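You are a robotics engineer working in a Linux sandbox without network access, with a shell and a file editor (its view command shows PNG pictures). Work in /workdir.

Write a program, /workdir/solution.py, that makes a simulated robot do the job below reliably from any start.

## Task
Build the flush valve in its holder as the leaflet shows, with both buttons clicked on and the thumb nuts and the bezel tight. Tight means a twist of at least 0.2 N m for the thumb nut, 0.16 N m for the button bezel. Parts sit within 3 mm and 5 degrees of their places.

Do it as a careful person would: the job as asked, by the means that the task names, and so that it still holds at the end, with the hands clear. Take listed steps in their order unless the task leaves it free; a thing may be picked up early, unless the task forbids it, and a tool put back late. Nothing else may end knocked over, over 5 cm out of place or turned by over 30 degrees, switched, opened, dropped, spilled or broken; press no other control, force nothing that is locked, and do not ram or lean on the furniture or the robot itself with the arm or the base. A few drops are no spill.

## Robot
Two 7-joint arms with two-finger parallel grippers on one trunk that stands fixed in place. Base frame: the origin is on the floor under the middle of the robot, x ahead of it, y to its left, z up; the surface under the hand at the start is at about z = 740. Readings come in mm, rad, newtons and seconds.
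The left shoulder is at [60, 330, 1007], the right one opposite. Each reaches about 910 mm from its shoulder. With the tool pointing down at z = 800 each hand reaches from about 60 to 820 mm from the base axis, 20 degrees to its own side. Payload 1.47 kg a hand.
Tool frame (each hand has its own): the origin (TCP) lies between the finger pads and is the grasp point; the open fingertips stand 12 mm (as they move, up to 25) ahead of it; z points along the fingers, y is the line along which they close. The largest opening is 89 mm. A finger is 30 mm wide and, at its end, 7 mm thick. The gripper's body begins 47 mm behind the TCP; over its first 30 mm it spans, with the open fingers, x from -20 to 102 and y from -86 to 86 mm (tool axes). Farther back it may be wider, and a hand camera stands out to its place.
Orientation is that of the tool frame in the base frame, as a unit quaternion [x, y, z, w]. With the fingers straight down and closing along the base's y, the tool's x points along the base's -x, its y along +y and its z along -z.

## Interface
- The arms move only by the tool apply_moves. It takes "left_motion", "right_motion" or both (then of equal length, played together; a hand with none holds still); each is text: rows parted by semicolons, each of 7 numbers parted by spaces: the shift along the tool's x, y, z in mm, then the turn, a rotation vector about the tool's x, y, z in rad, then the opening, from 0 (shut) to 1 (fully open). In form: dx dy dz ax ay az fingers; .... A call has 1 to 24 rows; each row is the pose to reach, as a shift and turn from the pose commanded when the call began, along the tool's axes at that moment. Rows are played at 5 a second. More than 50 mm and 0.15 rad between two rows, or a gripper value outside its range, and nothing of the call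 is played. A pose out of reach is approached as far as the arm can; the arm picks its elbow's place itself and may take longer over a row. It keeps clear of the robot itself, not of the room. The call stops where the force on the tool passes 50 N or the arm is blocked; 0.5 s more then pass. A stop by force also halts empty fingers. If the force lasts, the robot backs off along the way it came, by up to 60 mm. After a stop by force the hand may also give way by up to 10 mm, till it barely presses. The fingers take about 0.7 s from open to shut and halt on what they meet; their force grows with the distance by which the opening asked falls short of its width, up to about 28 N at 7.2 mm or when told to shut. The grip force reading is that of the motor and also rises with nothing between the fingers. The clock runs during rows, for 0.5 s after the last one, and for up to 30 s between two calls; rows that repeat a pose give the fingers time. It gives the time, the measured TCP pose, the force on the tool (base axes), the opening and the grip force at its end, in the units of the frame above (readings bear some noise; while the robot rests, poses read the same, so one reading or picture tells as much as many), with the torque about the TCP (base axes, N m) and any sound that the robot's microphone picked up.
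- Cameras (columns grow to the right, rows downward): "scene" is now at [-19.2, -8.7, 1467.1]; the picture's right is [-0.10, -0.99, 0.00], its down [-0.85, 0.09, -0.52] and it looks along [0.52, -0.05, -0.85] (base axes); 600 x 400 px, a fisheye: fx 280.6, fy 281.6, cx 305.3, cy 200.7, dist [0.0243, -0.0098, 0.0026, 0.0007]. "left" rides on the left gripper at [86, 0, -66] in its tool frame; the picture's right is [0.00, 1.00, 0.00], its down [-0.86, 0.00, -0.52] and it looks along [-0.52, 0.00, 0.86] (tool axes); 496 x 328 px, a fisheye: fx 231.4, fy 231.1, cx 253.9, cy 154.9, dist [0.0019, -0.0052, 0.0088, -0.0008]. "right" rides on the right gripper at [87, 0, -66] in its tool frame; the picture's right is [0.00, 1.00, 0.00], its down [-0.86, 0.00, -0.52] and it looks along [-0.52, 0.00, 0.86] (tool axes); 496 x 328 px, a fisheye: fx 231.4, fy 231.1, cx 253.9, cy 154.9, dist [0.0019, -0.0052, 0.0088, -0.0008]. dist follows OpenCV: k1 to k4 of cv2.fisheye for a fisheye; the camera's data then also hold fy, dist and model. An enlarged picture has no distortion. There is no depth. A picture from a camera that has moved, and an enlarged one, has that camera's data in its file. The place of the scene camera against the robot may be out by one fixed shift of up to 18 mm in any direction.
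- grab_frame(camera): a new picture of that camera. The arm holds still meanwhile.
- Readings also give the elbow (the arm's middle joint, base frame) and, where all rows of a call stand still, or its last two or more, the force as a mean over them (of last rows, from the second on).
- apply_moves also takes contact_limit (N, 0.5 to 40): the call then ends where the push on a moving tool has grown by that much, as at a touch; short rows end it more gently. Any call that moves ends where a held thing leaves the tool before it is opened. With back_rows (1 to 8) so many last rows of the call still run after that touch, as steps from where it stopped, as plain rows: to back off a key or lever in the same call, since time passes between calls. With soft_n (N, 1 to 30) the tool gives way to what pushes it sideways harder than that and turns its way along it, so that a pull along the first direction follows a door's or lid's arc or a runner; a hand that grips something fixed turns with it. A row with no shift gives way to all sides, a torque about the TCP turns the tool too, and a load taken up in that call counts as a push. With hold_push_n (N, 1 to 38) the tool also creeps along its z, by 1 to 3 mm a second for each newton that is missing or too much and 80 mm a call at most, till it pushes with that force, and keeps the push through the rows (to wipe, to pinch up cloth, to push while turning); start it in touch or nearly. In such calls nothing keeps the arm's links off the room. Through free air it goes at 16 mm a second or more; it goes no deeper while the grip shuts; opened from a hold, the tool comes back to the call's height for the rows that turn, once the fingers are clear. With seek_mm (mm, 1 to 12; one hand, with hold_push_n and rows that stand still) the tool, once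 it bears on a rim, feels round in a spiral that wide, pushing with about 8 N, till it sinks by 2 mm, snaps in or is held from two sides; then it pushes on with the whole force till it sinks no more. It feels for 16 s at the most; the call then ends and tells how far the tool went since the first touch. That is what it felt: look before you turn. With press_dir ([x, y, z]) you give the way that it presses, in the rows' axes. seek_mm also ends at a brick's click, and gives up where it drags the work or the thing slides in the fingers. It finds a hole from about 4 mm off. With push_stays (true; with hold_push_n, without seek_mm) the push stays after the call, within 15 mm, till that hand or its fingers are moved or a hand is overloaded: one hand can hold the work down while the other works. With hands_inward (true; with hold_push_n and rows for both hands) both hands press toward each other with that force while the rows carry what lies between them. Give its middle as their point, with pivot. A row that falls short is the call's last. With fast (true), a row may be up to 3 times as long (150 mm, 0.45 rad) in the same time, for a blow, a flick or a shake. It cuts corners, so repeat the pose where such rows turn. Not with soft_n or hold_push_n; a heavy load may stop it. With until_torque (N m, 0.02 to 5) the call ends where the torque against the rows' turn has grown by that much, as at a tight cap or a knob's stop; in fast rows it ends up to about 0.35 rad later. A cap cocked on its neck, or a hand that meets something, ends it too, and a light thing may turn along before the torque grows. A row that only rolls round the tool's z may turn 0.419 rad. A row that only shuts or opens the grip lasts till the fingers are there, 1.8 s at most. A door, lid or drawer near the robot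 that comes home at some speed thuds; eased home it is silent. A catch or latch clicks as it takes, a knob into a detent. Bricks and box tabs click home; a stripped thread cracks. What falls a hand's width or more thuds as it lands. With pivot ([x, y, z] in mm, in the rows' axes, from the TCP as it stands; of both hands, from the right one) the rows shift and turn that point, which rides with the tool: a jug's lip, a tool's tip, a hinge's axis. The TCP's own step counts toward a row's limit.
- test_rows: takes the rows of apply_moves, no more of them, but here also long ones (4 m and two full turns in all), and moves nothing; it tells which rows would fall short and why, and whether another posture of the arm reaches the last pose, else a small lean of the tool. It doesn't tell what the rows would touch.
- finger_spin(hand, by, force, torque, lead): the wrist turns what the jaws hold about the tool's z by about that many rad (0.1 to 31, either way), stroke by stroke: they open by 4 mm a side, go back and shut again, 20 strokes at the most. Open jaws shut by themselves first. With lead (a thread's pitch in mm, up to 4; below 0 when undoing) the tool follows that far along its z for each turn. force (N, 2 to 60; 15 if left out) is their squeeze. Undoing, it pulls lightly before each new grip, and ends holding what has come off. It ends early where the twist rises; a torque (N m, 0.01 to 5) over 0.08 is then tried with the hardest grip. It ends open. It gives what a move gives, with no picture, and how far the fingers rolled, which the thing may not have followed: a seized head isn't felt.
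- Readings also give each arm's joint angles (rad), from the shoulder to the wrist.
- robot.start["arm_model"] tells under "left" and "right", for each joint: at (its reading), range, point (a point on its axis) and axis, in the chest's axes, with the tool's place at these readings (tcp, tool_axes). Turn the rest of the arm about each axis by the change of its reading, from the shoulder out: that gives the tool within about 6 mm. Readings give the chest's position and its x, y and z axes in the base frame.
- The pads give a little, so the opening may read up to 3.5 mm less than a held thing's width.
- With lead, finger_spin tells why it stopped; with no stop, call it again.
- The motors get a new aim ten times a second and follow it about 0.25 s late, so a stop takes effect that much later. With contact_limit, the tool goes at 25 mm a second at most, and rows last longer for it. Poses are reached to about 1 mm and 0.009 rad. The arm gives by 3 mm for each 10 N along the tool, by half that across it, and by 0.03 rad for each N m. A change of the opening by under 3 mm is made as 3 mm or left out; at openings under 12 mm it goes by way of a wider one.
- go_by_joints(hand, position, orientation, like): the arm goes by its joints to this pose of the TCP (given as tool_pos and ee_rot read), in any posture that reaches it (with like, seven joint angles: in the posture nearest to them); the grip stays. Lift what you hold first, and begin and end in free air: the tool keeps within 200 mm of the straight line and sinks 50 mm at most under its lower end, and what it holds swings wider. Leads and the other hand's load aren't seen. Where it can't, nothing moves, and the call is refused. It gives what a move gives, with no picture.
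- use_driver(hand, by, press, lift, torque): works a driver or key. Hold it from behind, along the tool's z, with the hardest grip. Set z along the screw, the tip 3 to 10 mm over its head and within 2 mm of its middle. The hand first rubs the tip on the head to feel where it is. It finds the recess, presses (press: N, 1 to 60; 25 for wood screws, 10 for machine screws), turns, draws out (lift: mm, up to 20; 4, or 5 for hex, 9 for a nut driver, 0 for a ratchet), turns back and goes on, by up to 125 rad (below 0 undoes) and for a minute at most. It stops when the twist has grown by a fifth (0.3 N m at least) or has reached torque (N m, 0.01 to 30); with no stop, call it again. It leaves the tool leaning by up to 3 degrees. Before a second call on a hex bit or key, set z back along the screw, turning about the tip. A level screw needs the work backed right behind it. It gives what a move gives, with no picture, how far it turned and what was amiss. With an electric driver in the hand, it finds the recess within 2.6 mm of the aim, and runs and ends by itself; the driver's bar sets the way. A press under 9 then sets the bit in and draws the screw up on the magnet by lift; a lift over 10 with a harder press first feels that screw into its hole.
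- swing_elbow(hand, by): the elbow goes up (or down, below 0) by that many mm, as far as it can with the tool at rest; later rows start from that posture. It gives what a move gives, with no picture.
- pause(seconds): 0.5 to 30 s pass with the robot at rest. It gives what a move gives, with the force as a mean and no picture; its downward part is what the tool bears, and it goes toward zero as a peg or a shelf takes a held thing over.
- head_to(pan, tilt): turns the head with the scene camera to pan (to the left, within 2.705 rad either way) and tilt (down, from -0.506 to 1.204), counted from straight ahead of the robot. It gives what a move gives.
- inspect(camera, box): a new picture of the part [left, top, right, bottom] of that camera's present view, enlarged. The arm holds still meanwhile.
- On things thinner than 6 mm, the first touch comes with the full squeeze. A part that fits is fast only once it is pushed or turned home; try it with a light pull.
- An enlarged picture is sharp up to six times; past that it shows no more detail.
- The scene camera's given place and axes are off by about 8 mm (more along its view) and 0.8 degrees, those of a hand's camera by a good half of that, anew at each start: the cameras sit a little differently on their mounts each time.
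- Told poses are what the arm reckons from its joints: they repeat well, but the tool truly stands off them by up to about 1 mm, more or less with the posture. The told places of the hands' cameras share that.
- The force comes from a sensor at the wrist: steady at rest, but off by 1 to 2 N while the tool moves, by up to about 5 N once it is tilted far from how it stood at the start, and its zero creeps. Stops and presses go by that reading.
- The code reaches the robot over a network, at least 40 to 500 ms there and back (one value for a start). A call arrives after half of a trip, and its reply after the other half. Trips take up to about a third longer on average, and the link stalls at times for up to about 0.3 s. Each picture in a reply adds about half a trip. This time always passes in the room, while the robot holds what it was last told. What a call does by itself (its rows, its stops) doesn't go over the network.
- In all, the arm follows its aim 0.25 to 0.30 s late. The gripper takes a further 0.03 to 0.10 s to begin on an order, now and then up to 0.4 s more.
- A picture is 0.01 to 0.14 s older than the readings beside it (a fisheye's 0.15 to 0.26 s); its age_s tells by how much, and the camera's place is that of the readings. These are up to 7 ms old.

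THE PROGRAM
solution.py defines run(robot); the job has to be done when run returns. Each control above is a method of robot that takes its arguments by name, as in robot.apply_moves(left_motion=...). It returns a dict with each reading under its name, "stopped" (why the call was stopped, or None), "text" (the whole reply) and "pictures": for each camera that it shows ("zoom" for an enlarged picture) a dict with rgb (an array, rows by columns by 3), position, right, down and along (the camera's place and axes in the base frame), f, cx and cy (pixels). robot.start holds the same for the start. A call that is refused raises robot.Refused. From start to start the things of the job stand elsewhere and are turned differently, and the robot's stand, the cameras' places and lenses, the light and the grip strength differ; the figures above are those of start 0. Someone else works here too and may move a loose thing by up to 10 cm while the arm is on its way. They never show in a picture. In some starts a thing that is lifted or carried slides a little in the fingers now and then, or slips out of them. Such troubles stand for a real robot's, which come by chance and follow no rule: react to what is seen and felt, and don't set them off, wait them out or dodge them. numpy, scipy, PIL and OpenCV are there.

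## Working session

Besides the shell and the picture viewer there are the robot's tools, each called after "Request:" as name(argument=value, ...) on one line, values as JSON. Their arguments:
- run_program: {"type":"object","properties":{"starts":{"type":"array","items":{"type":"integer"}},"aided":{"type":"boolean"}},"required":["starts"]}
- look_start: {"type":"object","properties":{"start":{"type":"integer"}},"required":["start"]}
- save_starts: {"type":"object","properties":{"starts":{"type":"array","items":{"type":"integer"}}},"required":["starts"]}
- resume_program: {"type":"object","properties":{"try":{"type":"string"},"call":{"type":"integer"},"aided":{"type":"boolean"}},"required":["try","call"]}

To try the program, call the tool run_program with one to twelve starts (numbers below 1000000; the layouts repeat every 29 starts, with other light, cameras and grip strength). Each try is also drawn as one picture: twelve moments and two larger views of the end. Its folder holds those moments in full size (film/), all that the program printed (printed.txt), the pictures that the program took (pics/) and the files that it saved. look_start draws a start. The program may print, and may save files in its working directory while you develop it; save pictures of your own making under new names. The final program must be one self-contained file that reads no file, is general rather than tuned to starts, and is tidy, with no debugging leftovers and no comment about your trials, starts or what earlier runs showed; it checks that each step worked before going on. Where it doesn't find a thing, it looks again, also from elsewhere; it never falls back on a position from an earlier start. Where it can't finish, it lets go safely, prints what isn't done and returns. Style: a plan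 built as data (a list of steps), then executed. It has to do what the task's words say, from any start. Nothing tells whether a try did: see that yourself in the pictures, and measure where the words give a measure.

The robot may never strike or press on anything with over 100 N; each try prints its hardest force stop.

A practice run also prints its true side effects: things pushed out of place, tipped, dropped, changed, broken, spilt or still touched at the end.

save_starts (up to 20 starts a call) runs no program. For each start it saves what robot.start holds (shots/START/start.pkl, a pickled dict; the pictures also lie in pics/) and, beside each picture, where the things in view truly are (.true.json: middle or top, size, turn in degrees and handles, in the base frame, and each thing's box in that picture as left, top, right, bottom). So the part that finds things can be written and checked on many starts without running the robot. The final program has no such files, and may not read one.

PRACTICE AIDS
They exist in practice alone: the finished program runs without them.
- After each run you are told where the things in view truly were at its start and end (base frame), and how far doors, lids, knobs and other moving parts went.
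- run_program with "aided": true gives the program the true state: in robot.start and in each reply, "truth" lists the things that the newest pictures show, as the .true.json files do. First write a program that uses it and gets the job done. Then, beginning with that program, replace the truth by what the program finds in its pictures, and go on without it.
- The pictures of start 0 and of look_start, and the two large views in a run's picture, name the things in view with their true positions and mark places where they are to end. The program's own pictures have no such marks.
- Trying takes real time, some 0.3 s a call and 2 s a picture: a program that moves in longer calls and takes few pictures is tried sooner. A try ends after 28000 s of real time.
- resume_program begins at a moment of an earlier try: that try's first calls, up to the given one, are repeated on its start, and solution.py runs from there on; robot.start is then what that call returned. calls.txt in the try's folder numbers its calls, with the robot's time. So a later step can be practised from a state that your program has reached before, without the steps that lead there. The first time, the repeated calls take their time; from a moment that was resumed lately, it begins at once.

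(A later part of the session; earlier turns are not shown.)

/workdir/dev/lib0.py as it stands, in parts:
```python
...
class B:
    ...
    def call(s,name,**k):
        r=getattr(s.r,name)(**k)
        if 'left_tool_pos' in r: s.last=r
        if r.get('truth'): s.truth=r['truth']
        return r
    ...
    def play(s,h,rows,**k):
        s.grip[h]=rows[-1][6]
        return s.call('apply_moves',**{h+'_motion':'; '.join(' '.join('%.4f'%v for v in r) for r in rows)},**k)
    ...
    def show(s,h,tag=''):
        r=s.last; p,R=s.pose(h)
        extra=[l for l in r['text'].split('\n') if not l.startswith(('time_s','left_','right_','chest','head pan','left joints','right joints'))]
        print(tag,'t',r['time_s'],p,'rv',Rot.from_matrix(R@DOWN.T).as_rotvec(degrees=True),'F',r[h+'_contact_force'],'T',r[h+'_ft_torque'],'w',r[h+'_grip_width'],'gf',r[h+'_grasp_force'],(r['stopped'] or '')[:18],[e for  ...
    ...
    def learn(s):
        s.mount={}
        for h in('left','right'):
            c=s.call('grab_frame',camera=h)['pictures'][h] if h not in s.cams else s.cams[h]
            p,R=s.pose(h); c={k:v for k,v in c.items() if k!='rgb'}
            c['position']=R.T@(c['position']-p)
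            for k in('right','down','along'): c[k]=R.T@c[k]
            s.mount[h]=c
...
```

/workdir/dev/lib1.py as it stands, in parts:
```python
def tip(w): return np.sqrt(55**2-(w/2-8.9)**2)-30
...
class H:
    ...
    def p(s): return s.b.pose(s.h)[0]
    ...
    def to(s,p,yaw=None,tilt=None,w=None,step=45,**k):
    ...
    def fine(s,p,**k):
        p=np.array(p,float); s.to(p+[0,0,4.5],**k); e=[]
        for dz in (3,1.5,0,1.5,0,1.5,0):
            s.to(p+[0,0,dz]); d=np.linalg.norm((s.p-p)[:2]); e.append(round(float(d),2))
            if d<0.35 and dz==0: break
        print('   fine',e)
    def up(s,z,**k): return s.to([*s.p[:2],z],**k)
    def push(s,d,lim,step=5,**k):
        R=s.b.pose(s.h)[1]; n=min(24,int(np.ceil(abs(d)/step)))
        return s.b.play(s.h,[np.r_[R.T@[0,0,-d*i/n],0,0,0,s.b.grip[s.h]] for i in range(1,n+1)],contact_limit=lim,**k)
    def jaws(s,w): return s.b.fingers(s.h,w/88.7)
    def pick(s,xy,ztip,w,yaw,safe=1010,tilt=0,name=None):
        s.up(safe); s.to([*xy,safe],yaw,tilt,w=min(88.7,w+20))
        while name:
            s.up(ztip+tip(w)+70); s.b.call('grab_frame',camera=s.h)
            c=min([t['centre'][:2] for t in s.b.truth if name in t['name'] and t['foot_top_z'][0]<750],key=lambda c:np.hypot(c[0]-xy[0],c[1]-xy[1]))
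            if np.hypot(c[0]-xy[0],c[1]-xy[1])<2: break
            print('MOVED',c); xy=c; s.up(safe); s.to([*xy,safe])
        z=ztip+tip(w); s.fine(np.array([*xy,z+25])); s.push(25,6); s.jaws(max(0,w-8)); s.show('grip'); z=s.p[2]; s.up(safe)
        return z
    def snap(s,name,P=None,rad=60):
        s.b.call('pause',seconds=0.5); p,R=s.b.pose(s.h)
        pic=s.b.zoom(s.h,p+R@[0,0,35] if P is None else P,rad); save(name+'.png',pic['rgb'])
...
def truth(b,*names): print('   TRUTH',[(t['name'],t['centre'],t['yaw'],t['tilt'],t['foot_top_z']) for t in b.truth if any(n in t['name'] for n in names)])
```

```bash
cd /workdir; python3 - <<'E'
s=open('dev/lib1.py').read()
a=s.index("    def pick("); e=s.index("    def snap(")
s=s[:a]+'''    def pick(s,xy,ztip,w,yaw,safe=1010,tilt=0,name=None,gap=16):
        for k in range(3):
            s.up(safe); s.to([*xy,safe],yaw,tilt,w=min(88.7,w+gap))
            z=ztip+tip(w); s.up(z+60); s.fine(np.array([*xy,z+25])); s.push(25,6); s.jaws(max(0,w-8)); s.show('grip '+str(name)); z=s.p[2]
            if s.w>w-4: break
            s.jaws(w+gap); s.up(safe); s.b.call('grab_frame',camera=s.h)
            xy=min([t['centre'][:2] for t in s.b.truth if name in t['name'] and t['foot_top_z'][0]<750],key=lambda c:np.hypot(c[0]-xy[0],c[1]-xy[1])); print('MOVED',xy)
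        s.up(safe); return z
    def press(s,F,n=10,**k):
        s.b.play(s.h,[np.r_[0,0,0,0,0,0,s.b.grip[s.h]]]*n,hold_push_n=F,**k)
'''+s[e:]
s=s.replace("        print('   fine',e)\n","")
open('dev/lib1.py','w').write(s)
E
cat > dev/e8.py <<'E'
def run(robot):
    b=B(robot); b.learn(); L,Rr=H(b,'left'),H(b,'right'); b.grip['left']=12/88.7
    L.push(12,3,step=1); L.show('touch')
    for i in range(2):
        L.press(36,15,soft_n=2); L.show('seal 36')
    L.jaws(32); L.up(970); L.snap('seal',[595,0,800],60); truth(b,'seal','base')
    A=np.array([595,0.])
    for name,xy,ztip,w,yaw,ztop,zseat,pyaw,depth,AX in (
        ('tube',(662,234),812,28,180,828,785,135,None,A),
        ('large float',(573,275),753,54,90,883,790,135,805,A),
        ('collar',(553,161),743,38,90,883,816,135,None,A),
        ('small float',(724,34),745,46,180,883,831,135,None,A),
        ('collar',(578,352),743,38,90,883,853,135,None,A),
        ('spacer',(683,101),828,26,180,901,776,135,None,np.array([595,62.]))):
        if name=='small float': continue
        z=L.pick(xy,ztip,w,yaw,safe=1020 if name in('tube','spacer') else 970,name=name); off=z-740
        L.to([*AX,L.p[2]],pyaw); L.fine(np.array([*AX,ztop+3+off])); L.snap(name+'_above')
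        L.push(ztop+3-(depth or zseat-4),4); L.show(name+' in'); print('   bottom z',L.p[2]-off)
        if not depth or L.p[2]-off>depth+3:
          for F in (6,14,24,34):
            L.press(F,soft_n=2); L.show(F); print('   bottom z',L.p[2]-off)
        L.jaws(w+12); L.up(970); L.snap(name+'_done',[595,0,830],100); truth(b,name)
        if name=='collar': break
E
cat dev/lib0.py dev/lib1.py dev/e8.py > solution.py
```

```text
(no output)
```

Request:
resume_program(try="010_start0", call=28, aided=true)

```text
start 0: the program ran to its end; ended at 200 s after 111 calls; force stops 0; side effects: none; picture: runs/014_start0/film.png
truly, at the start (base frame, mm): valve seal middle [436.0, 218.0, 748.0], turned 138.0 degrees; overflow tube middle [662.0, 234.0, 789.0], turned -7.0 degrees; large float middle [573.0, 275.0, 753.0], turned 86.0 degrees; float collar middle [553.0, 161.0, 747.0], turned 123.0 degrees; small float middle [724.0, 34.0, 751.0], turned 97.0 degrees; float collar middle [578.0, 352.0, 747.0], turned 17.0 degrees; column spacer middle [683.0, 101.0, 790.0], turned -64.0 degrees; push rod middle [565.0, -266.0, 763.0], turned -90.0 degrees; column spacer middle [683.0, -153.0, 790.0], turned 174.0 degrees; push rod middle [565.0, -314.0, 763.0], turned -90.0 degrees; valve bridge middle [496.0, -42.0, 755.0], turned -99.0 degrees; thumb nut middle [631.0, -218.0, 747.0], turned -66.0 degrees; thumb nut middle [734.0, -110.0, 747.0], turned -101.0 degrees; small flush button middle [513.0, -218.0, 749.0], turned -94.0 degrees; large flush button middle [497.0, -333.0, 752.0], turned 127.0 degrees; button bezel middle [704.0, -393.0, 756.0], turned 129.0 degrees
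truly, at the end (base frame, mm): valve seal middle [596.0, 0.0, 790.0], turned -176.0 degrees; overflow tube middle [597.0, 0.0, 835.0], turned -54.0 degrees; large float middle [597.0, -1.0, 805.0], turned 133.0 degrees; float collar middle [597.0, -1.0, 825.0], turned 168.0 degrees; small float middle [724.0, 34.0, 751.0], turned 97.0 degrees; float collar middle [578.0, 352.0, 747.0], turned 17.0 degrees; column spacer middle [683.0, 101.0, 790.0], turned -64.0 degrees; push rod middle [565.0, -266.0, 763.0], turned -90.0 degrees; column spacer middle [683.0, -153.0, 790.0], turned 174.0 degrees; push rod middle [565.0, -314.0, 763.0], turned -90.0 degrees; valve bridge middle [496.0, -42.0, 755.0], turned -99.0 degrees; thumb nut middle [631.0, -218.0, 747.0], turned -66.0 degrees; thumb nut middle [734.0, -110.0, 747.0], turned -101.0 degrees; small flush button middle [513.0, -218.0, 749.0], turned -94.0 degrees; large flush button middle [497.0, -333.0, 752.0], turned 127.0 degrees; button bezel middle [704.0, -393.0, 756.0], turned 129.0 degrees
0.56, -0.11] w 20.0 gf 28.0  []
   TRUTH [('valve seal', [596.0, 0.0, 790.0], -176.0, 0, [782.0, 798.0])]
grip tube t 70.1 [662.4 234.5 836.8] rv [   0.54    0.54 -180.  ] F [0.3, 0.0, 0.4] T [-0.01, 0.05, 0.0] w 20.0 gf 0.1  []
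MOVED [658.0, 307.0]
grip tube t 84.7 [658.3 307.3 836.5] rv [  -0.      0.36 -180.  ] F [-0.1, 0.1, 0.3] T [-0.03, -0.02, -0.01] w 27.5 gf 27.4  []
tube in t 103.0 [595.4  -0.1 882.5] rv [  0.     0.59 135.33] F [0.0, -0.1, 1.2] T [-0.04, -0.05, -0.01] w 27.5 gf 27.7 stopped in row 10  []
   bottom z 786.0
6 t 105.8 [595.3  -0.4 882.3] rv [ -0.15   0.15 135.33] F [-1.0, -0.5, 4.9] T [-0.02, 0.02, 0.0] w 27.5 gf 27.2  []
   bottom z 785.8
14 t 108.6 [595.6  -0.5 882.1] rv [ -0.59   0.15 135.33] F [-1.7, -0.3, 13.3] T [0.06, 0.02, 0.03] w 27.5 gf 27.2  []
   bottom z 785.6
24 t 111.3 [595.2  -0.3 881.4] rv [ -1.76   0.44 135.43] F [-1.5, -0.2, 23.6] T [0.04, 0.02, 0.09] w 27.5 gf 27.4  []
   bottom z 784.9
34 t 114.1 [596.1  -1.3 852.6] rv [ -1.76   0.44 135.43] F [-0.3, -0.2, 23.6] T [-0.01, 0.06, 0.11] w 27.5 gf 27.7  []
   bottom z 756.1
   TRUTH [('overflow tube', [596.0, 0.0, 835.0], -54.0, 0, [786.0, 884.0])]
grip large float t 133.4 [573.  274.8 774.6] rv [ 0.51 -0.13 89.51] F [-0.1, -0.2, 0.5] T [0.03, -0.03, -0.01] w 54.0 gf 27.2  []
large float in t 147.4 [594.3   0.5 838.4] rv [  0.15  -0.29 135.08] F [-0.5, -0.5, 0.3] T [0.08, -0.08, -0.01] w 54.0 gf 27.3  []
   bottom z 803.8
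   TRUTH [('large float', [596.0, 0.0, 805.0], 133.0, 0, [792.0, 818.0])]
grip collar t 167.9 [553.3 161.  766.7] rv [-0.13  0.38 89.92] F [0.0, -0.2, 0.5] T [0.03, 0.02, -0.01] w 38.0 gf 27.7  []
collar in t 183.8 [594.7  -0.3 844.6] rv [ -0.44   0.44 135.33] F [0.1, -0.1, 0.6] T [0.0, 0.02, -0.01] w 38.0 gf 27.2 stopped in row 15  []
   bottom z 817.9
6 t 186.5 [595.2  -0.5 844.5] rv [ -0.59   0.59 135.33] F [-0.7, 0.7, 5.5] T [0.07, 0.01, -0.03] w 38.0 gf 27.7  []
   bottom z 817.8
14 t 189.3 [595.6  -0.5 844.6] rv [ -0.88   0.59 135.33] F [-1.4, 0.1, 13.8] T [0.03, 0.04, -0.03] w 38.0 gf 27.4  []
   bottom z 817.9
24 t 192.1 [595.8  -0.8 842.4] rv [ -1.46   0.44 135.18] F [-2.4, 1.2, 24.2] T [0.08, 0.13, -0.05] w 38.0 gf 27.4  []
   bottom z 815.6999999999999
34 t 194.8 [595.9  -0.8 842.4] rv [ -1.32   0.44 135.18] F [-2.2, 0.8, 35.0] T [0.17, 0.39, -0.11] w 38.0 gf 27.8  []
   bottom z 815.6999999999999
   TRUTH [('float collar', [597.0, -1.0, 825.0], 168.0, 0, [818.0, 833.0]), ('float collar', [578.0, 352.0, 747.0], 17.0, 0, [740.0, 755.0])]
```

```bash
cd /workdir; head -4 runs/014_start0/printed.txt | cut -c1-200; tail -3 runs/014_start0/calls.txt; cat > dev/e9.py <<'E'
def run(robot):
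    b=B(robot); b.learn(); L,Rr=H(b,'left'),H(b,'right')
    A=np.array([596,0.])
    for Hh,xy,yaw,AX in ((L,(683,101),180,[596,62.]),(Rr,(683,-153),-90,[596,-72.])):
        z=Hh.pick(xy,828,26,yaw,safe=1020,name='spacer'); off=z-740
        Hh.to([*AX,1020],135*Hh.sg); Hh.fine(np.array([*AX,904+off])); Hh.push(132,5); Hh.show('in'); print('   bottom z',Hh.p[2]-off)
        Hh.jaws(38); Hh.up(1020)
        if Hh is L: L.to([330,400,1100],90)
    c=np.array([496,-42])+5*np.array([np.sin(np.radians(9)),np.cos(np.radians(9))])
    z=Rr.pick(c,752,48,-99,safe=1000,name='bridge',gap=10); off=z-740
    Rr.to([*A,1000],-90); Rr.fine(np.array([*A,904+off])); Rr.snap('bridge_above',rad=100); Rr.push(34,5); Rr.show('in'); print('   bottom z',Rr.p[2]-off)
    Rr.jaws(62); Rr.up(1000); Rr.snap('bridge_done',[595,0,870],110);truth(b,'bridge','spacer','tube','base')
    z=Rr.pick((631,-218),743,26,-90,safe=980,name='nut'); off=z-740
    AX=[596,-72]
    Rr.to([*AX,980],-135); Rr.fine(np.array([*AX,904+off])); Rr.snap('nut_above',rad=40); Rr.push(12,4,step=1); Rr.show('in'); print('   bottom z',Rr.p[2]-off)
    for i in range(8):
        r=b.call('finger_spin',hand='right',by=12.56,lead=1.25,torque=0.3); Rr.show('spin'); print('   bottom z',Rr.p[2]-off)
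        Rr.snap(f'nut{i}',rad=40); truth(b,'nut')
        if 'twist' in r['text'] and i>2: break
E
cat dev/lib0.py dev/lib1.py dev/e9.py > solution.py
```

```text
touch t 39.6 [595.3  -0.1 858.3] rv [  0.     0.15 134.97] F [0.8, 0.2, 0.6] T [-0.06, 0.09, 0.01] w 20.0 gf 27.5 stopped in row 7 ( []
seal 36 t 43.4 [596.   -1.1 811.4] rv [ -1.61   0.58 134.96] F [-3.5, 2.6, 32.4] T [0.06, 0.23, -0.02] w 20.0 gf 27.9  []
seal 36 t 47.1 [596.   -1.  811.4] rv [ -1.75   0.58 134.96] F [-2.2, 1.3, 37.6] T [0.05, 0.56, -0.11] w 20.0 gf 28.0  []
   TRUTH [('valve seal', [596.0, 0.0, 790.0], -176.0, 0, [782.0, 798.0])]
137 197.9 s apply_moves
138 199.2 s pause
139 199.4 s inspect
```

Request:
resume_program(try="014_start0", call=139, aided=true)

```text
start 0: the program ran to its end; ended at 508 s after 115 calls; force stops 0; side effects: none; picture: runs/015_start0/film.png
truly, at the start (base frame, mm): valve seal middle [436.0, 218.0, 748.0], turned 138.0 degrees; overflow tube middle [662.0, 234.0, 789.0], turned -7.0 degrees; large float middle [573.0, 275.0, 753.0], turned 86.0 degrees; float collar middle [553.0, 161.0, 747.0], turned 123.0 degrees; small float middle [724.0, 34.0, 751.0], turned 97.0 degrees; float collar middle [578.0, 352.0, 747.0], turned 17.0 degrees; column spacer middle [683.0, 101.0, 790.0], turned -64.0 degrees; push rod middle [565.0, -266.0, 763.0], turned -90.0 degrees; column spacer middle [683.0, -153.0, 790.0], turned 174.0 degrees; push rod middle [565.0, -314.0, 763.0], turned -90.0 degrees; valve bridge middle [496.0, -42.0, 755.0], turned -99.0 degrees; thumb nut middle [631.0, -218.0, 747.0], turned -66.0 degrees; thumb nut middle [734.0, -110.0, 747.0], turned -101.0 degrees; small flush button middle [513.0, -218.0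, 749.0], turned -94.0 degrees; large flush button middle [497.0, -333.0, 752.0], turned 127.0 degrees; button bezel middle [704.0, -393.0, 756.0], turned 129.0 degrees
truly, at the end (base frame, mm): valve seal middle [595.0, 0.0, 790.0], turned -176.0 degrees; overflow tube middle [595.0, -1.0, 835.0], turned -54.0 degrees; large float middle [595.0, -1.0, 805.0], turned 133.0 degrees; float collar middle [595.0, -1.0, 825.0], turned 168.0 degrees; small float middle [724.0, 34.0, 751.0], turned 97.0 degrees; float collar middle [578.0, 352.0, 747.0], turned 17.0 degrees; column spacer middle [594.0, 61.0, 826.0], turned -109.0 degrees; push rod middle [565.0, -266.0, 763.0], turned -90.0 degrees; column spacer middle [594.0, -72.0, 826.0], turned 129.0 degrees; push rod middle [565.0, -314.0, 763.0], turned -90.0 degrees; valve bridge middle [594.0, -5.0, 891.0], turned -90.0 degrees; thumb nut middle [595.0, -72.0, 892.0], turned -120.0 degrees; thumb nut middle [734.0, -110.0, 747.0], turned -101.0 degrees; small flush button middle [513.0, -218.0, 749.0], turned -94.0 degrees; large flush button middle [497.0, -333.0, 752.0], turned 127.0 degrees; button bezel middle [704.0, -393.0, 756.0], turned 129.0 degrees
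v [ -0.15   0.   134.97] F [0.1, 0.0, 1.0] T [0.03, 0.04, -0.01] w 25.6 gf 27.4 stopped in row 24  []
   bottom z 776.0999999999999
grip spacer t 256.1 [ 683.7 -153.2  853.4] rv [  0.13  -0.13 -89.84] F [-0.1, -0.1, 0.2] T [0.01, -0.04, 0.0] w 25.6 gf 27.2  []
in t 274.1 [596.2 -72.5 889.4] rv [  -0.29    0.15 -134.97] F [-0.4, -0.3, 0.9] T [0.0, -0.05, 0.0] w 25.6 gf 27.9 stopped in row 24  []
   bottom z 776.0
grip bridge t 292.9 [495.9 -36.1 781.8] rv [ -0.    -0.13 -98.76] F [-0.4, -0.3, 0.2] T [0.08, -0.08, 0.01] w 48.1 gf 27.3  []
in t 304.5 [596.4  -0.2 917.8] rv [  0.51   0.25 -90.4 ] F [-0.1, -0.2, 0.5] T [-0.1, -0.02, 0.0] w 48.1 gf 27.4 stopped in row 7 ( []
   bottom z 876.0
   TRUTH [('overflow tube', [596.0, 0.0, 835.0], -54.0, 0, [786.0, 884.0]), ('column spacer', [595.0, 62.0, 826.0], -109.0, 0, [776.0, 876.0]), ('column spacer', [596.0, -72.0, 826.0], 129.0, 0, [776.0, 876.0]), ('valve bridge', [596.0, -5.0, 891.0], -90.0, 0, [876.0, 907.0])]
grip nut t 324.5 [ 631.2 -218.5  767. ] rv [  0.     0.   -89.84] F [-0.4, 0.1, 0.3] T [-0.02, -0.08, 0.0] w 25.6 gf 27.0  []
in t 343.5 [596.  -72.5 919.5] rv [   0.15   -0.29 -134.87] F [0.2, 0.2, 0.5] T [0.0, 0.03, 0.0] w 25.6 gf 26.8  []
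   bottom z 892.5
spin t 384.2 [594.1 -72.2 919.3] rv [-0.47 -0.24 45.28] F [-0.2, 0.0, 0.1] T [-0.01, -0.04, 0.0] w 38.9 gf 0.1  ['fingers rolled: 12.566', 'strokes: 5']
   bottom z 892.3
   TRUTH [('thumb nut', [595.0, -71.0, 897.0], -111.0, 0, [890.0, 905.0]), ('thumb nut', [734.0, -110.0, 747.0], -101.0, 0, [740.0, 755.0])]
spin t 434.4 [593.1 -73.4 918.3] rv [ 0.    0.24 45.18] F [0.1, 0.0, 0.2] T [0.01, 0.01, 0.0] w 38.9 gf 0.1  ['fingers rolled: 12.566', 'strokes: 5']
   bottom z 891.3
   TRUTH [('thumb nut', [594.0, -72.0, 895.0], -111.0, 0, [887.0, 902.0]), ('thumb nut', [734.0, -110.0, 747.0], -101.0, 0, [740.0, 755.0])]
spin t 484.9 [594.5 -73.2 918. ] rv [ 0.   -0.47 45.28] F [0.1, -0.1, 0.3] T [0.01, 0.01, 0.0] w 38.9 gf 0.1  ['fingers rolled: 12.566', 'strokes: 5']
   bottom z 891.0
   TRUTH [('thumb nut', [594.0, -72.0, 892.0], -111.0, 0, [885.0, 900.0]), ('thumb nut', [734.0, -110.0, 747.0], -101.0, 0, [740.0, 755.0])]
spin t 506.5 [593.1 -73.1 918. ] rv [   0.3    -0.3  -145.09] F [-0.1, -0.1, 0.3] T [0.02, -0.02, 0.0] w 38.9 gf 0.2 the twist at the w ['fingers rolled: 0.017', 'strokes: 2']
   bottom z 891.0
   TRUTH [('thumb nut', [595.0, -72.0, 892.0], -120.0, 0, [885.0, 900.0]), ('thumb nut', [734.0, -110.0, 747.0], -101.0, 0, [740.0, 755.0])]
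```

```bash
cd /workdir; tail -2 runs/015_start0/calls.txt; sed -i 's/\[:18\]/[:100 if "twist" in (r["stopped"] or "") else 18]/' dev/lib0.py; cat > dev/e10.py <<'E'
def run(robot):
    b=B(robot); b.learn(); L,Rr=H(b,'left'),H(b,'right'); Rr.show('start'); Rr.up(980)
    z=Rr.pick((734,-110),743,26,-180,safe=950,name='nut'); off=z-740
    AX=[594.6,61.5]
    Rr.to([*AX,950],-135); Rr.fine(np.array([*AX,904+off])); Rr.push(20,3,step=1); Rr.show('in'); print('   bottom z',Rr.p[2]-off)
    for i in range(3):
        r=b.call('finger_spin',hand='right',by=31,lead=1.25,torque=0.3); Rr.show('spin'); print('   bottom z',Rr.p[2]-off); print(r['stopped'],[k for k in r if not k.startswith(('left','right'))])
        if r['stopped']: break
    Rr.snap(f'nut',rad=60); truth(b,'nut'); Rr.up(980)
    for xy,AX in (((565,-266),[594.6,11.6]),((565,-314),[594.6,-12.4])):
        z=Rr.pick(xy,768,8,-90,safe=990,name='rod',gap=14); off=z-744
        Rr.to([*AX,990],-90); Rr.fine(np.array([*AX,910+off])); Rr.snap('rod_above',rad=40); Rr.push(23,3,step=1); Rr.show('in'); print('   bottom z',Rr.p[2]-off)
        for F in (6,14):
            Rr.press(F,soft_n=2); Rr.show(F); print('   bottom z',Rr.p[2]-off)
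        Rr.jaws(20); Rr.up(990); Rr.snap('rod_done',[595,0,915],50); truth(b,'rod')
E
cat dev/lib0.py dev/lib1.py dev/e10.py > solution.py
```

```text
253 507.7 s pause
254 508.0 s inspect
```

Request:
resume_program(try="015_start0", call=254, aided=true)

```text
start 0: the program ran to its end; ended at 797 s after 93 calls; force stops 0; side effects: none; picture: runs/016_start0/film.png
truly, at the start (base frame, mm): valve seal middle [436.0, 218.0, 748.0], turned 138.0 degrees; overflow tube middle [662.0, 234.0, 789.0], turned -7.0 degrees; large float middle [573.0, 275.0, 753.0], turned 86.0 degrees; float collar middle [553.0, 161.0, 747.0], turned 123.0 degrees; small float middle [724.0, 34.0, 751.0], turned 97.0 degrees; float collar middle [578.0, 352.0, 747.0], turned 17.0 degrees; column spacer middle [683.0, 101.0, 790.0], turned -64.0 degrees; push rod middle [565.0, -266.0, 763.0], turned -90.0 degrees; column spacer middle [683.0, -153.0, 790.0], turned 174.0 degrees; push rod middle [565.0, -314.0, 763.0], turned -90.0 degrees; valve bridge middle [496.0, -42.0, 755.0], turned -99.0 degrees; thumb nut middle [631.0, -218.0, 747.0], turned -66.0 degrees; thumb nut middle [734.0, -110.0, 747.0], turned -101.0 degrees; small flush button middle [513.0, -218.0, 749.0], turned -94.0 degrees; large flush button middle [497.0, -333.0, 752.0], turned 127.0 degrees; button bezel middle [704.0, -393.0, 756.0], turned 129.0 degrees
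truly, at the end (base frame, mm): overflow tube middle [596.0, -1.0, 835.0], turned -54.0 degrees; large float middle [596.0, 0.0, 805.0], turned 133.0 degrees; float collar middle [596.0, 0.0, 825.0], turned 168.0 degrees; small float middle [724.0, 34.0, 751.0], turned 97.0 degrees; float collar middle [578.0, 352.0, 747.0], turned 17.0 degrees; column spacer middle [595.0, 61.0, 826.0], turned -110.0 degrees; push rod middle [595.0, 12.0, 907.0], turned -90.0 degrees; column spacer middle [594.0, -72.0, 826.0], turned 128.0 degrees; push rod middle [595.0, -12.0, 907.0], turned -90.0 degrees; valve bridge middle [595.0, -5.0, 891.0], turned -90.0 degrees; thumb nut middle [595.0, -72.0, 892.0], turned -120.0 degrees; thumb nut middle [595.0, 62.0, 894.0], turned 106.0 degrees; small flush button middle [513.0, -218.0, 749.0], turned -94.0 degrees; large flush button middle [497.0, -333.0, 752.0], turned 127.0 degrees; button bezel middle [704.0, -393.0, 756.0], turned 129.0 degrees; valve base middle [595.0, -5.0, 822.0], turned -90.0 degrees
-0.01, -0.04, 0.0] w 25.6 gf 26.9 stopped in row 8 ( []
   bottom z 898.6999999999999
spin t 603.5 [596.2  61.2 928.2] rv [-0.48 -0.71 54.77] F [-0.1, -0.1, 0.4] T [0.02, -0.03, 0.0] w 38.3 gf 0.0  ['fingers rolled: 18.675', 'strokes: 7']
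   bottom z 900.0
None ['stopped', 'text', 'time_s', 'chest position', 'chest axes', 'head pan, tilt', 'fingers rolled', 'strokes', 'truth', 'pictures']
spin t 684.1 [594.1  61.1 924.5] rv [ -1.17   0.83 165.63] F [0.2, -0.2, 0.2] T [0.03, 0.02, 0.0] w 36.7 gf 0.3  ['fingers rolled: 14.469', 'strokes: 7']
   bottom z 896.3
None ['stopped', 'text', 'time_s', 'chest position', 'chest axes', 'head pan, tilt', 'fingers rolled', 'strokes', 'truth', 'pictures']
spin t 701.5 [594.7  61.6 926.2] rv [-1.15 -0.13 90.4 ] F [0.4, 0.0, 0.3] T [0.01, 0.02, -0.01] w 0.0 gf 22.7 the grip shut on n ['fingers rolled: 1.1', 'strokes: 2']
   bottom z 898.0
the grip shut on nothing ['stopped', 'text', 'time_s', 'chest position', 'chest axes', 'head pan, tilt', 'fingers rolled', 'strokes', 'truth', 'pictures']
   TRUTH [('thumb nut', [594.0, -72.0, 892.0], -120.0, 0, [885.0, 900.0]), ('thumb nut', [596.0, 62.0, 894.0], 105.0, 0, [886.0, 901.0])]
grip rod t 720.0 [ 565.4 -265.   793. ] rv [ -0.13  -0.13 -90.  ] F [0.2, 0.0, 0.3] T [-0.01, 0.02, 0.0] w 7.9 gf 28.2  []
in t 739.0 [594.6  12.  936.8] rv [  0.    -0.13 -89.92] F [0.4, -0.1, 1.2] T [0.04, 0.02, -0.01] w 7.9 gf 27.6  []
   bottom z 887.8
6 t 741.8 [594.7  12.1 936.8] rv [  0.13  -0.13 -89.92] F [-1.0, -1.0, 6.2] T [-0.05, 0.07, -0.01] w 7.9 gf 28.1  []
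   bottom z 887.8
14 t 744.6 [594.8  12.2 936.8] rv [  0.76  -0.38 -89.84] F [0.1, -0.7, 13.4] T [-0.08, 0.03, 0.0] w 7.9 gf 27.9  []
   bottom z 887.8
   TRUTH [('push rod', [595.0, 12.0, 907.0], -90.0, 0, [888.0, 926.0]), ('push rod', [565.0, -314.0, 763.0], -90.0, 0, [744.0, 782.0])]
grip rod t 767.4 [ 564.9 -314.2  792.6] rv [ -0.  -0. -90.] F [0.2, -0.1, 0.3] T [0.01, 0.02, 0.0] w 7.9 gf 27.7  []
in t 786.4 [594.5 -11.8 936.2] rv [  0.25  -0.25 -90.  ] F [-0.1, -0.3, 1.6] T [0.01, 0.02, 0.0] w 7.9 gf 28.1  []
   bottom z 887.6
6 t 789.2 [594.6 -11.6 936.3] rv [  0.38  -0.38 -90.  ] F [0.5, -0.5, 4.5] T [0.0, 0.01, 0.0] w 7.9 gf 28.1  []
   bottom z 887.6999999999999
14 t 792.0 [594.8 -11.5 936.2] rv [  0.38  -0.38 -90.  ] F [-0.5, -1.2, 13.9] T [0.02, 0.06, 0.0] w 7.9 gf 27.9  []
   bottom z 887.6
   TRUTH [('push rod', [595.0, 12.0, 907.0], -90.0, 0, [888.0, 926.0]), ('push rod', [595.0, -12.0, 907.0], -90.0, 0, [888.0, 926.0])]
```

```bash
cd /workdir; tail -1 runs/016_start0/calls.txt; cat > dev/e11.py <<'E'
def run(robot):
    t0=time.time()
    b=B(robot); b.learn(); L,Rr=H(b,'left'),H(b,'right'); Rr.show('start')
    Rr.to([594.8,61.7,930],-135,w=38); Rr.push(17,3); Rr.show('at nut')
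    r=b.call('finger_spin',hand='right',by=12,lead=1.25,torque=0.3); Rr.show('spin'); print(r['stopped'],time.time()-t0)
    Rr.jaws(0); Rr.show('regrip')
    for i in range(6):
        b.play('right',[np.r_[0,0,0,0,0,0.04,0]]); Rr.show('twist')
        if abs(b.last['right_ft_torque'][2])>0.3: break
    Rr.jaws(38); Rr.up(990)
    a=np.radians(127); c=np.array([497,-333])-9.5*np.array([np.cos(a),np.sin(a)])
    z=Rr.pick(c,752,42,-233,safe=990,name='large flush'); off=z-740
    AX=[594.8,-0.2]
    Rr.to([*AX,990],-90); Rr.fine(np.array([*AX,929+off])); Rr.snap('lb_above',rad=40); Rr.push(23,3,step=1); Rr.show('in'); print('   bottom z',Rr.p[2]-off)
    for F in (4,8,12,16,20):
        Rr.press(F,soft_n=2); Rr.show(F); print('   bottom z',Rr.p[2]-off)
    Rr.jaws(52); Rr.up(990); Rr.snap('lb_done',[595,0,915],50); truth(b,'button')
    print(time.time()-t0)
E
cat dev/lib0.py dev/lib1.py dev/e11.py > solution.py
```

```text
347 796.4 s inspect
```

```bash
cd /workdir; ls; ls dev runs; cat dev/lib0.py; cat dev/lib1.py
```

```text
dev
pics
runs
shots
solution.py
start0
dev:
e1.py
e10.py
e11.py
e2.py
e3.py
e4.py
e5.py
e6.py
e7.py
e8.py
e9.py
lib0.py
lib1.py
tile.py
vis0.py

runs:
002_start1
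003_start0
004_start0
005_start0
006_start0
007_start0
008_start0
009_start0
010_start0
011_start0
012_start0
013_start0
014_start0
015_start0
016_start0
import numpy as np, time, cv2
from scipy.spatial.transform import Rotation as Rot
np.set_printoptions(precision=2, suppress=True, linewidth=160)
DOWN=np.diag([-1.,1,-1])
def rz(a): return Rot.from_rotvec([0,0,np.radians(a)]).as_matrix()
def ry(a): return Rot.from_rotvec([0,np.radians(a),0]).as_matrix()
def rx(a): return Rot.from_rotvec([np.radians(a),0,0]).as_matrix()
def project(cam,P):
    P=np.atleast_2d(P)-cam['position']
    x,y,z=P@cam['right'],P@cam['down'],P@cam['along']
    if cam.get('model')=='fisheye':
        r=np.hypot(x,y)+1e-9; t=np.arctan2(r,z); k=cam['dist']
        td=t*(1+k[0]*t**2+k[1]*t**4+k[2]*t**6+k[3]*t**8)
        return np.stack([cam['cx']+cam['f']*td*x/r,cam['cy']+cam['fy']*td*y/r],-1)
    return np.stack([cam['cx']+cam['f']*x/z,cam['cy']+cam['f']*y/z],-1)
class B:
    def __init__(s,robot):
        s.r=robot; s.last=robot.start; s.cams={k:v for k,v in robot.start.get('pictures',{}).items()}
        s.grip={h:min(1,s.last[h+'_grip_width']/88.7) for h in('left','right')}
        s.truth=robot.start.get('truth')
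    def call(s,name,**k):
        r=getattr(s.r,name)(**k)
        if 'left_tool_pos' in r: s.last=r
        if r.get('truth'): s.truth=r['truth']
        return r
    def pose(s,h): return np.array(s.last[h+'_tool_pos'],float),Rot.from_quat(s.last[h+'_ee_rot']).as_matrix()
    def go(s,h,p,R,**k):
        return s.call('go_by_joints',hand=h,position=list(map(float,p)),orientation=list(map(float,Rot.from_matrix(R).as_quat())),**k)
    def rows(s,h,p,R,g,step=40,astep=0.12,n=None):
        p0,R0=s.pose(h)
        d=R0.T@(np.array(p,float)-p0); w=Rot.from_matrix(R0.T@R).as_rotvec()
        n=n or max(1,int(np.ceil(max(np.linalg.norm(d)/step,np.linalg.norm(w)/astep))))
        return [np.r_[d*i/n,w*i/n,g] for i in range(1,n+1)]
    def play(s,h,rows,**k):
        s.grip[h]=rows[-1][6]
        return s.call('apply_moves',**{h+'_motion':'; '.join(' '.join('%.4f'%v for v in r) for r in rows)},**k)
    def move(s,h,p,R=None,g=None,step=40,astep=0.12,**k):
        if R is None: R=s.pose(h)[1]
        if g is None: g=s.grip[h]
        while True:
            rows=s.rows(h,p,R,g,step,astep)
            r=s.play(h,rows[:24],**k)
            if len(rows)<=24 or r['stopped']: return r
    def fingers(s,h,g): return s.play(h,[np.r_[0,0,0,0,0,0,g]])
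    def show(s,h,tag=''):
        r=s.last; p,R=s.pose(h)
        extra=[l for l in r['text'].split('\n') if not l.startswith(('time_s','left_','right_','chest','head pan','left joints','right joints'))]
        print(tag,'t',r['time_s'],p,'rv',Rot.from_matrix(R@DOWN.T).as_rotvec(degrees=True),'F',r[h+'_contact_force'],'T',r[h+'_ft_torque'],'w',r[h+'_grip_width'],'gf',r[h+'_grasp_force'],(r['stopped'] or '')[:100 if "twist" in (r["stopped"] or "") else 18],[e for e in extra if not e.startswith('stopped')])
    def handcam(s,h):
        p,R=s.pose(h); c=dict(s.mount[h]); 
        c['position']=p+R@c['position']
        for k in('right','down','along'): c[k]=R@c[k]
        return c
    def learn(s):
        s.mount={}
        for h in('left','right'):
            c=s.call('grab_frame',camera=h)['pictures'][h] if h not in s.cams else s.cams[h]
            p,R=s.pose(h); c={k:v for k,v in c.items() if k!='rgb'}
            c['position']=R.T@(c['position']-p)
            for k in('right','down','along'): c[k]=R.T@c[k]
            s.mount[h]=c
    def zoom(s,h,P,rad):
        c=s.handcam(h); u,v=project(c,P)[0]; d=np.linalg.norm(np.array(P)-c['position']); w=c['f']*rad/d
        return s.call('inspect',camera=h,box=[float(max(0,u-w)),float(max(0,v-w)),float(min(496,u+w)),float(min(328,v+w))])['pictures']['zoom']
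    def aim(s,h,P,dist,R):
        c=s.mount[h]
        return np.array(P)-R@(c['position']+dist*c['along'])
def save(name,img): cv2.imwrite(name,img[...,::-1])
def tip(w): return np.sqrt(55**2-(w/2-8.9)**2)-30
def ori(yaw,tilt=0): return rz(yaw)@DOWN@ry(tilt)
class H:
    def __init__(s,b,h):
        s.b,s.h=b,h; s.sg=1 if h=='left' else -1
        R=b.pose(h)[1]; y=np.degrees(np.arctan2(-R[0,1],R[1,1])); 
        s.yaw=(y*s.sg+40)%360*s.sg-40*s.sg; s.tilt=np.degrees(np.arctan2(R[2,0],-R[2,2]))
    @property
    def p(s): return s.b.pose(s.h)[0]
    @property
    def w(s): return s.b.last[s.h+'_grip_width']
    def show(s,t=''): s.b.show(s.h,t)
    def to(s,p,yaw=None,tilt=None,w=None,step=45,**k):
        b=s.b; yaw=s.yaw if yaw is None else yaw; tilt=s.tilt if tilt is None else tilt
        g=b.grip[s.h] if w is None else w/88.7
        p0=s.p; p=np.array(p,float); R=b.pose(s.h)[1]
        s.yaw+=(np.degrees(np.arctan2(-R[0,1],R[1,1]))-s.yaw+180)%360-180; s.tilt=np.degrees(np.arctan2(R[2,0],-R[2,2]))
        n=max(1,int(np.ceil(max(np.linalg.norm(p-p0)/step,np.radians(np.hypot(yaw-s.yaw,tilt-s.tilt))/0.125))))
        W=[(p0+(p-p0)*i/n,ori(s.yaw+(yaw-s.yaw)*i/n,s.tilt+(tilt-s.tilt)*i/n)) for i in range(1,n+1)]
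        s.yaw,s.tilt=yaw,tilt
        for i in range(0,n,22):
            q,R=b.pose(s.h)
            r=b.play(s.h,[np.r_[R.T@(a-q),Rot.from_matrix(R.T@A).as_rotvec(),g] for a,A in W[i:i+22]],**k)
            if r['stopped']: break
        return r
    def fine(s,p,**k):
        p=np.array(p,float); s.to(p+[0,0,4.5],**k); e=[]
        for dz in (3,1.5,0,1.5,0,1.5,0):
            s.to(p+[0,0,dz]); d=np.linalg.norm((s.p-p)[:2]); e.append(round(float(d),2))
            if d<0.35 and dz==0: break
    def up(s,z,**k): return s.to([*s.p[:2],z],**k)
    def push(s,d,lim,step=5,**k):
        R=s.b.pose(s.h)[1]; n=min(24,int(np.ceil(abs(d)/step)))
        return s.b.play(s.h,[np.r_[R.T@[0,0,-d*i/n],0,0,0,s.b.grip[s.h]] for i in range(1,n+1)],contact_limit=lim,**k)
    def jaws(s,w): return s.b.fingers(s.h,w/88.7)
    def pick(s,xy,ztip,w,yaw,safe=1010,tilt=0,name=None,gap=16):
        for k in range(3):
            s.up(safe); s.to([*xy,safe],yaw,tilt,w=min(88.7,w+gap))
            z=ztip+tip(w); s.up(z+60); s.fine(np.array([*xy,z+25])); s.push(25,6); s.jaws(max(0,w-8)); s.show('grip '+str(name)); z=s.p[2]
            if s.w>w-4: break
            s.jaws(w+gap); s.up(safe); s.b.call('grab_frame',camera=s.h)
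            xy=min([t['centre'][:2] for t in s.b.truth if name in t['name'] and t['foot_top_z'][0]<750],key=lambda c:np.hypot(c[0]-xy[0],c[1]-xy[1])); print('MOVED',xy)
        s.up(safe); return z
    def press(s,F,n=10,**k):
        s.b.play(s.h,[np.r_[0,0,0,0,0,0,s.b.grip[s.h]]]*n,hold_push_n=F,**k)
    def snap(s,name,P=None,rad=60):
        s.b.call('pause',seconds=0.5); p,R=s.b.pose(s.h)
        pic=s.b.zoom(s.h,p+R@[0,0,35] if P is None else P,rad); save(name+'.png',pic['rgb'])
def scene(b,name,P,rad=90):
    if not hasattr(b,'sc'): b.sc=b.call('grab_frame',camera='scene')['pictures']['scene']
    u,v=project(b.sc,P)[0]; w=b.sc['f']*rad/np.linalg.norm(np.array(P)-b.sc['position'])
    save(name+'.png',b.call('inspect',camera='scene',box=[u-w,v-w,u+w,v+w])['pictures']['zoom']['rgb'])
def truth(b,*names): print('   TRUTH',[(t['name'],t['centre'],t['yaw'],t['tilt'],t['foot_top_z']) for t in b.truth if any(n in t['name'] for n in names)])
```

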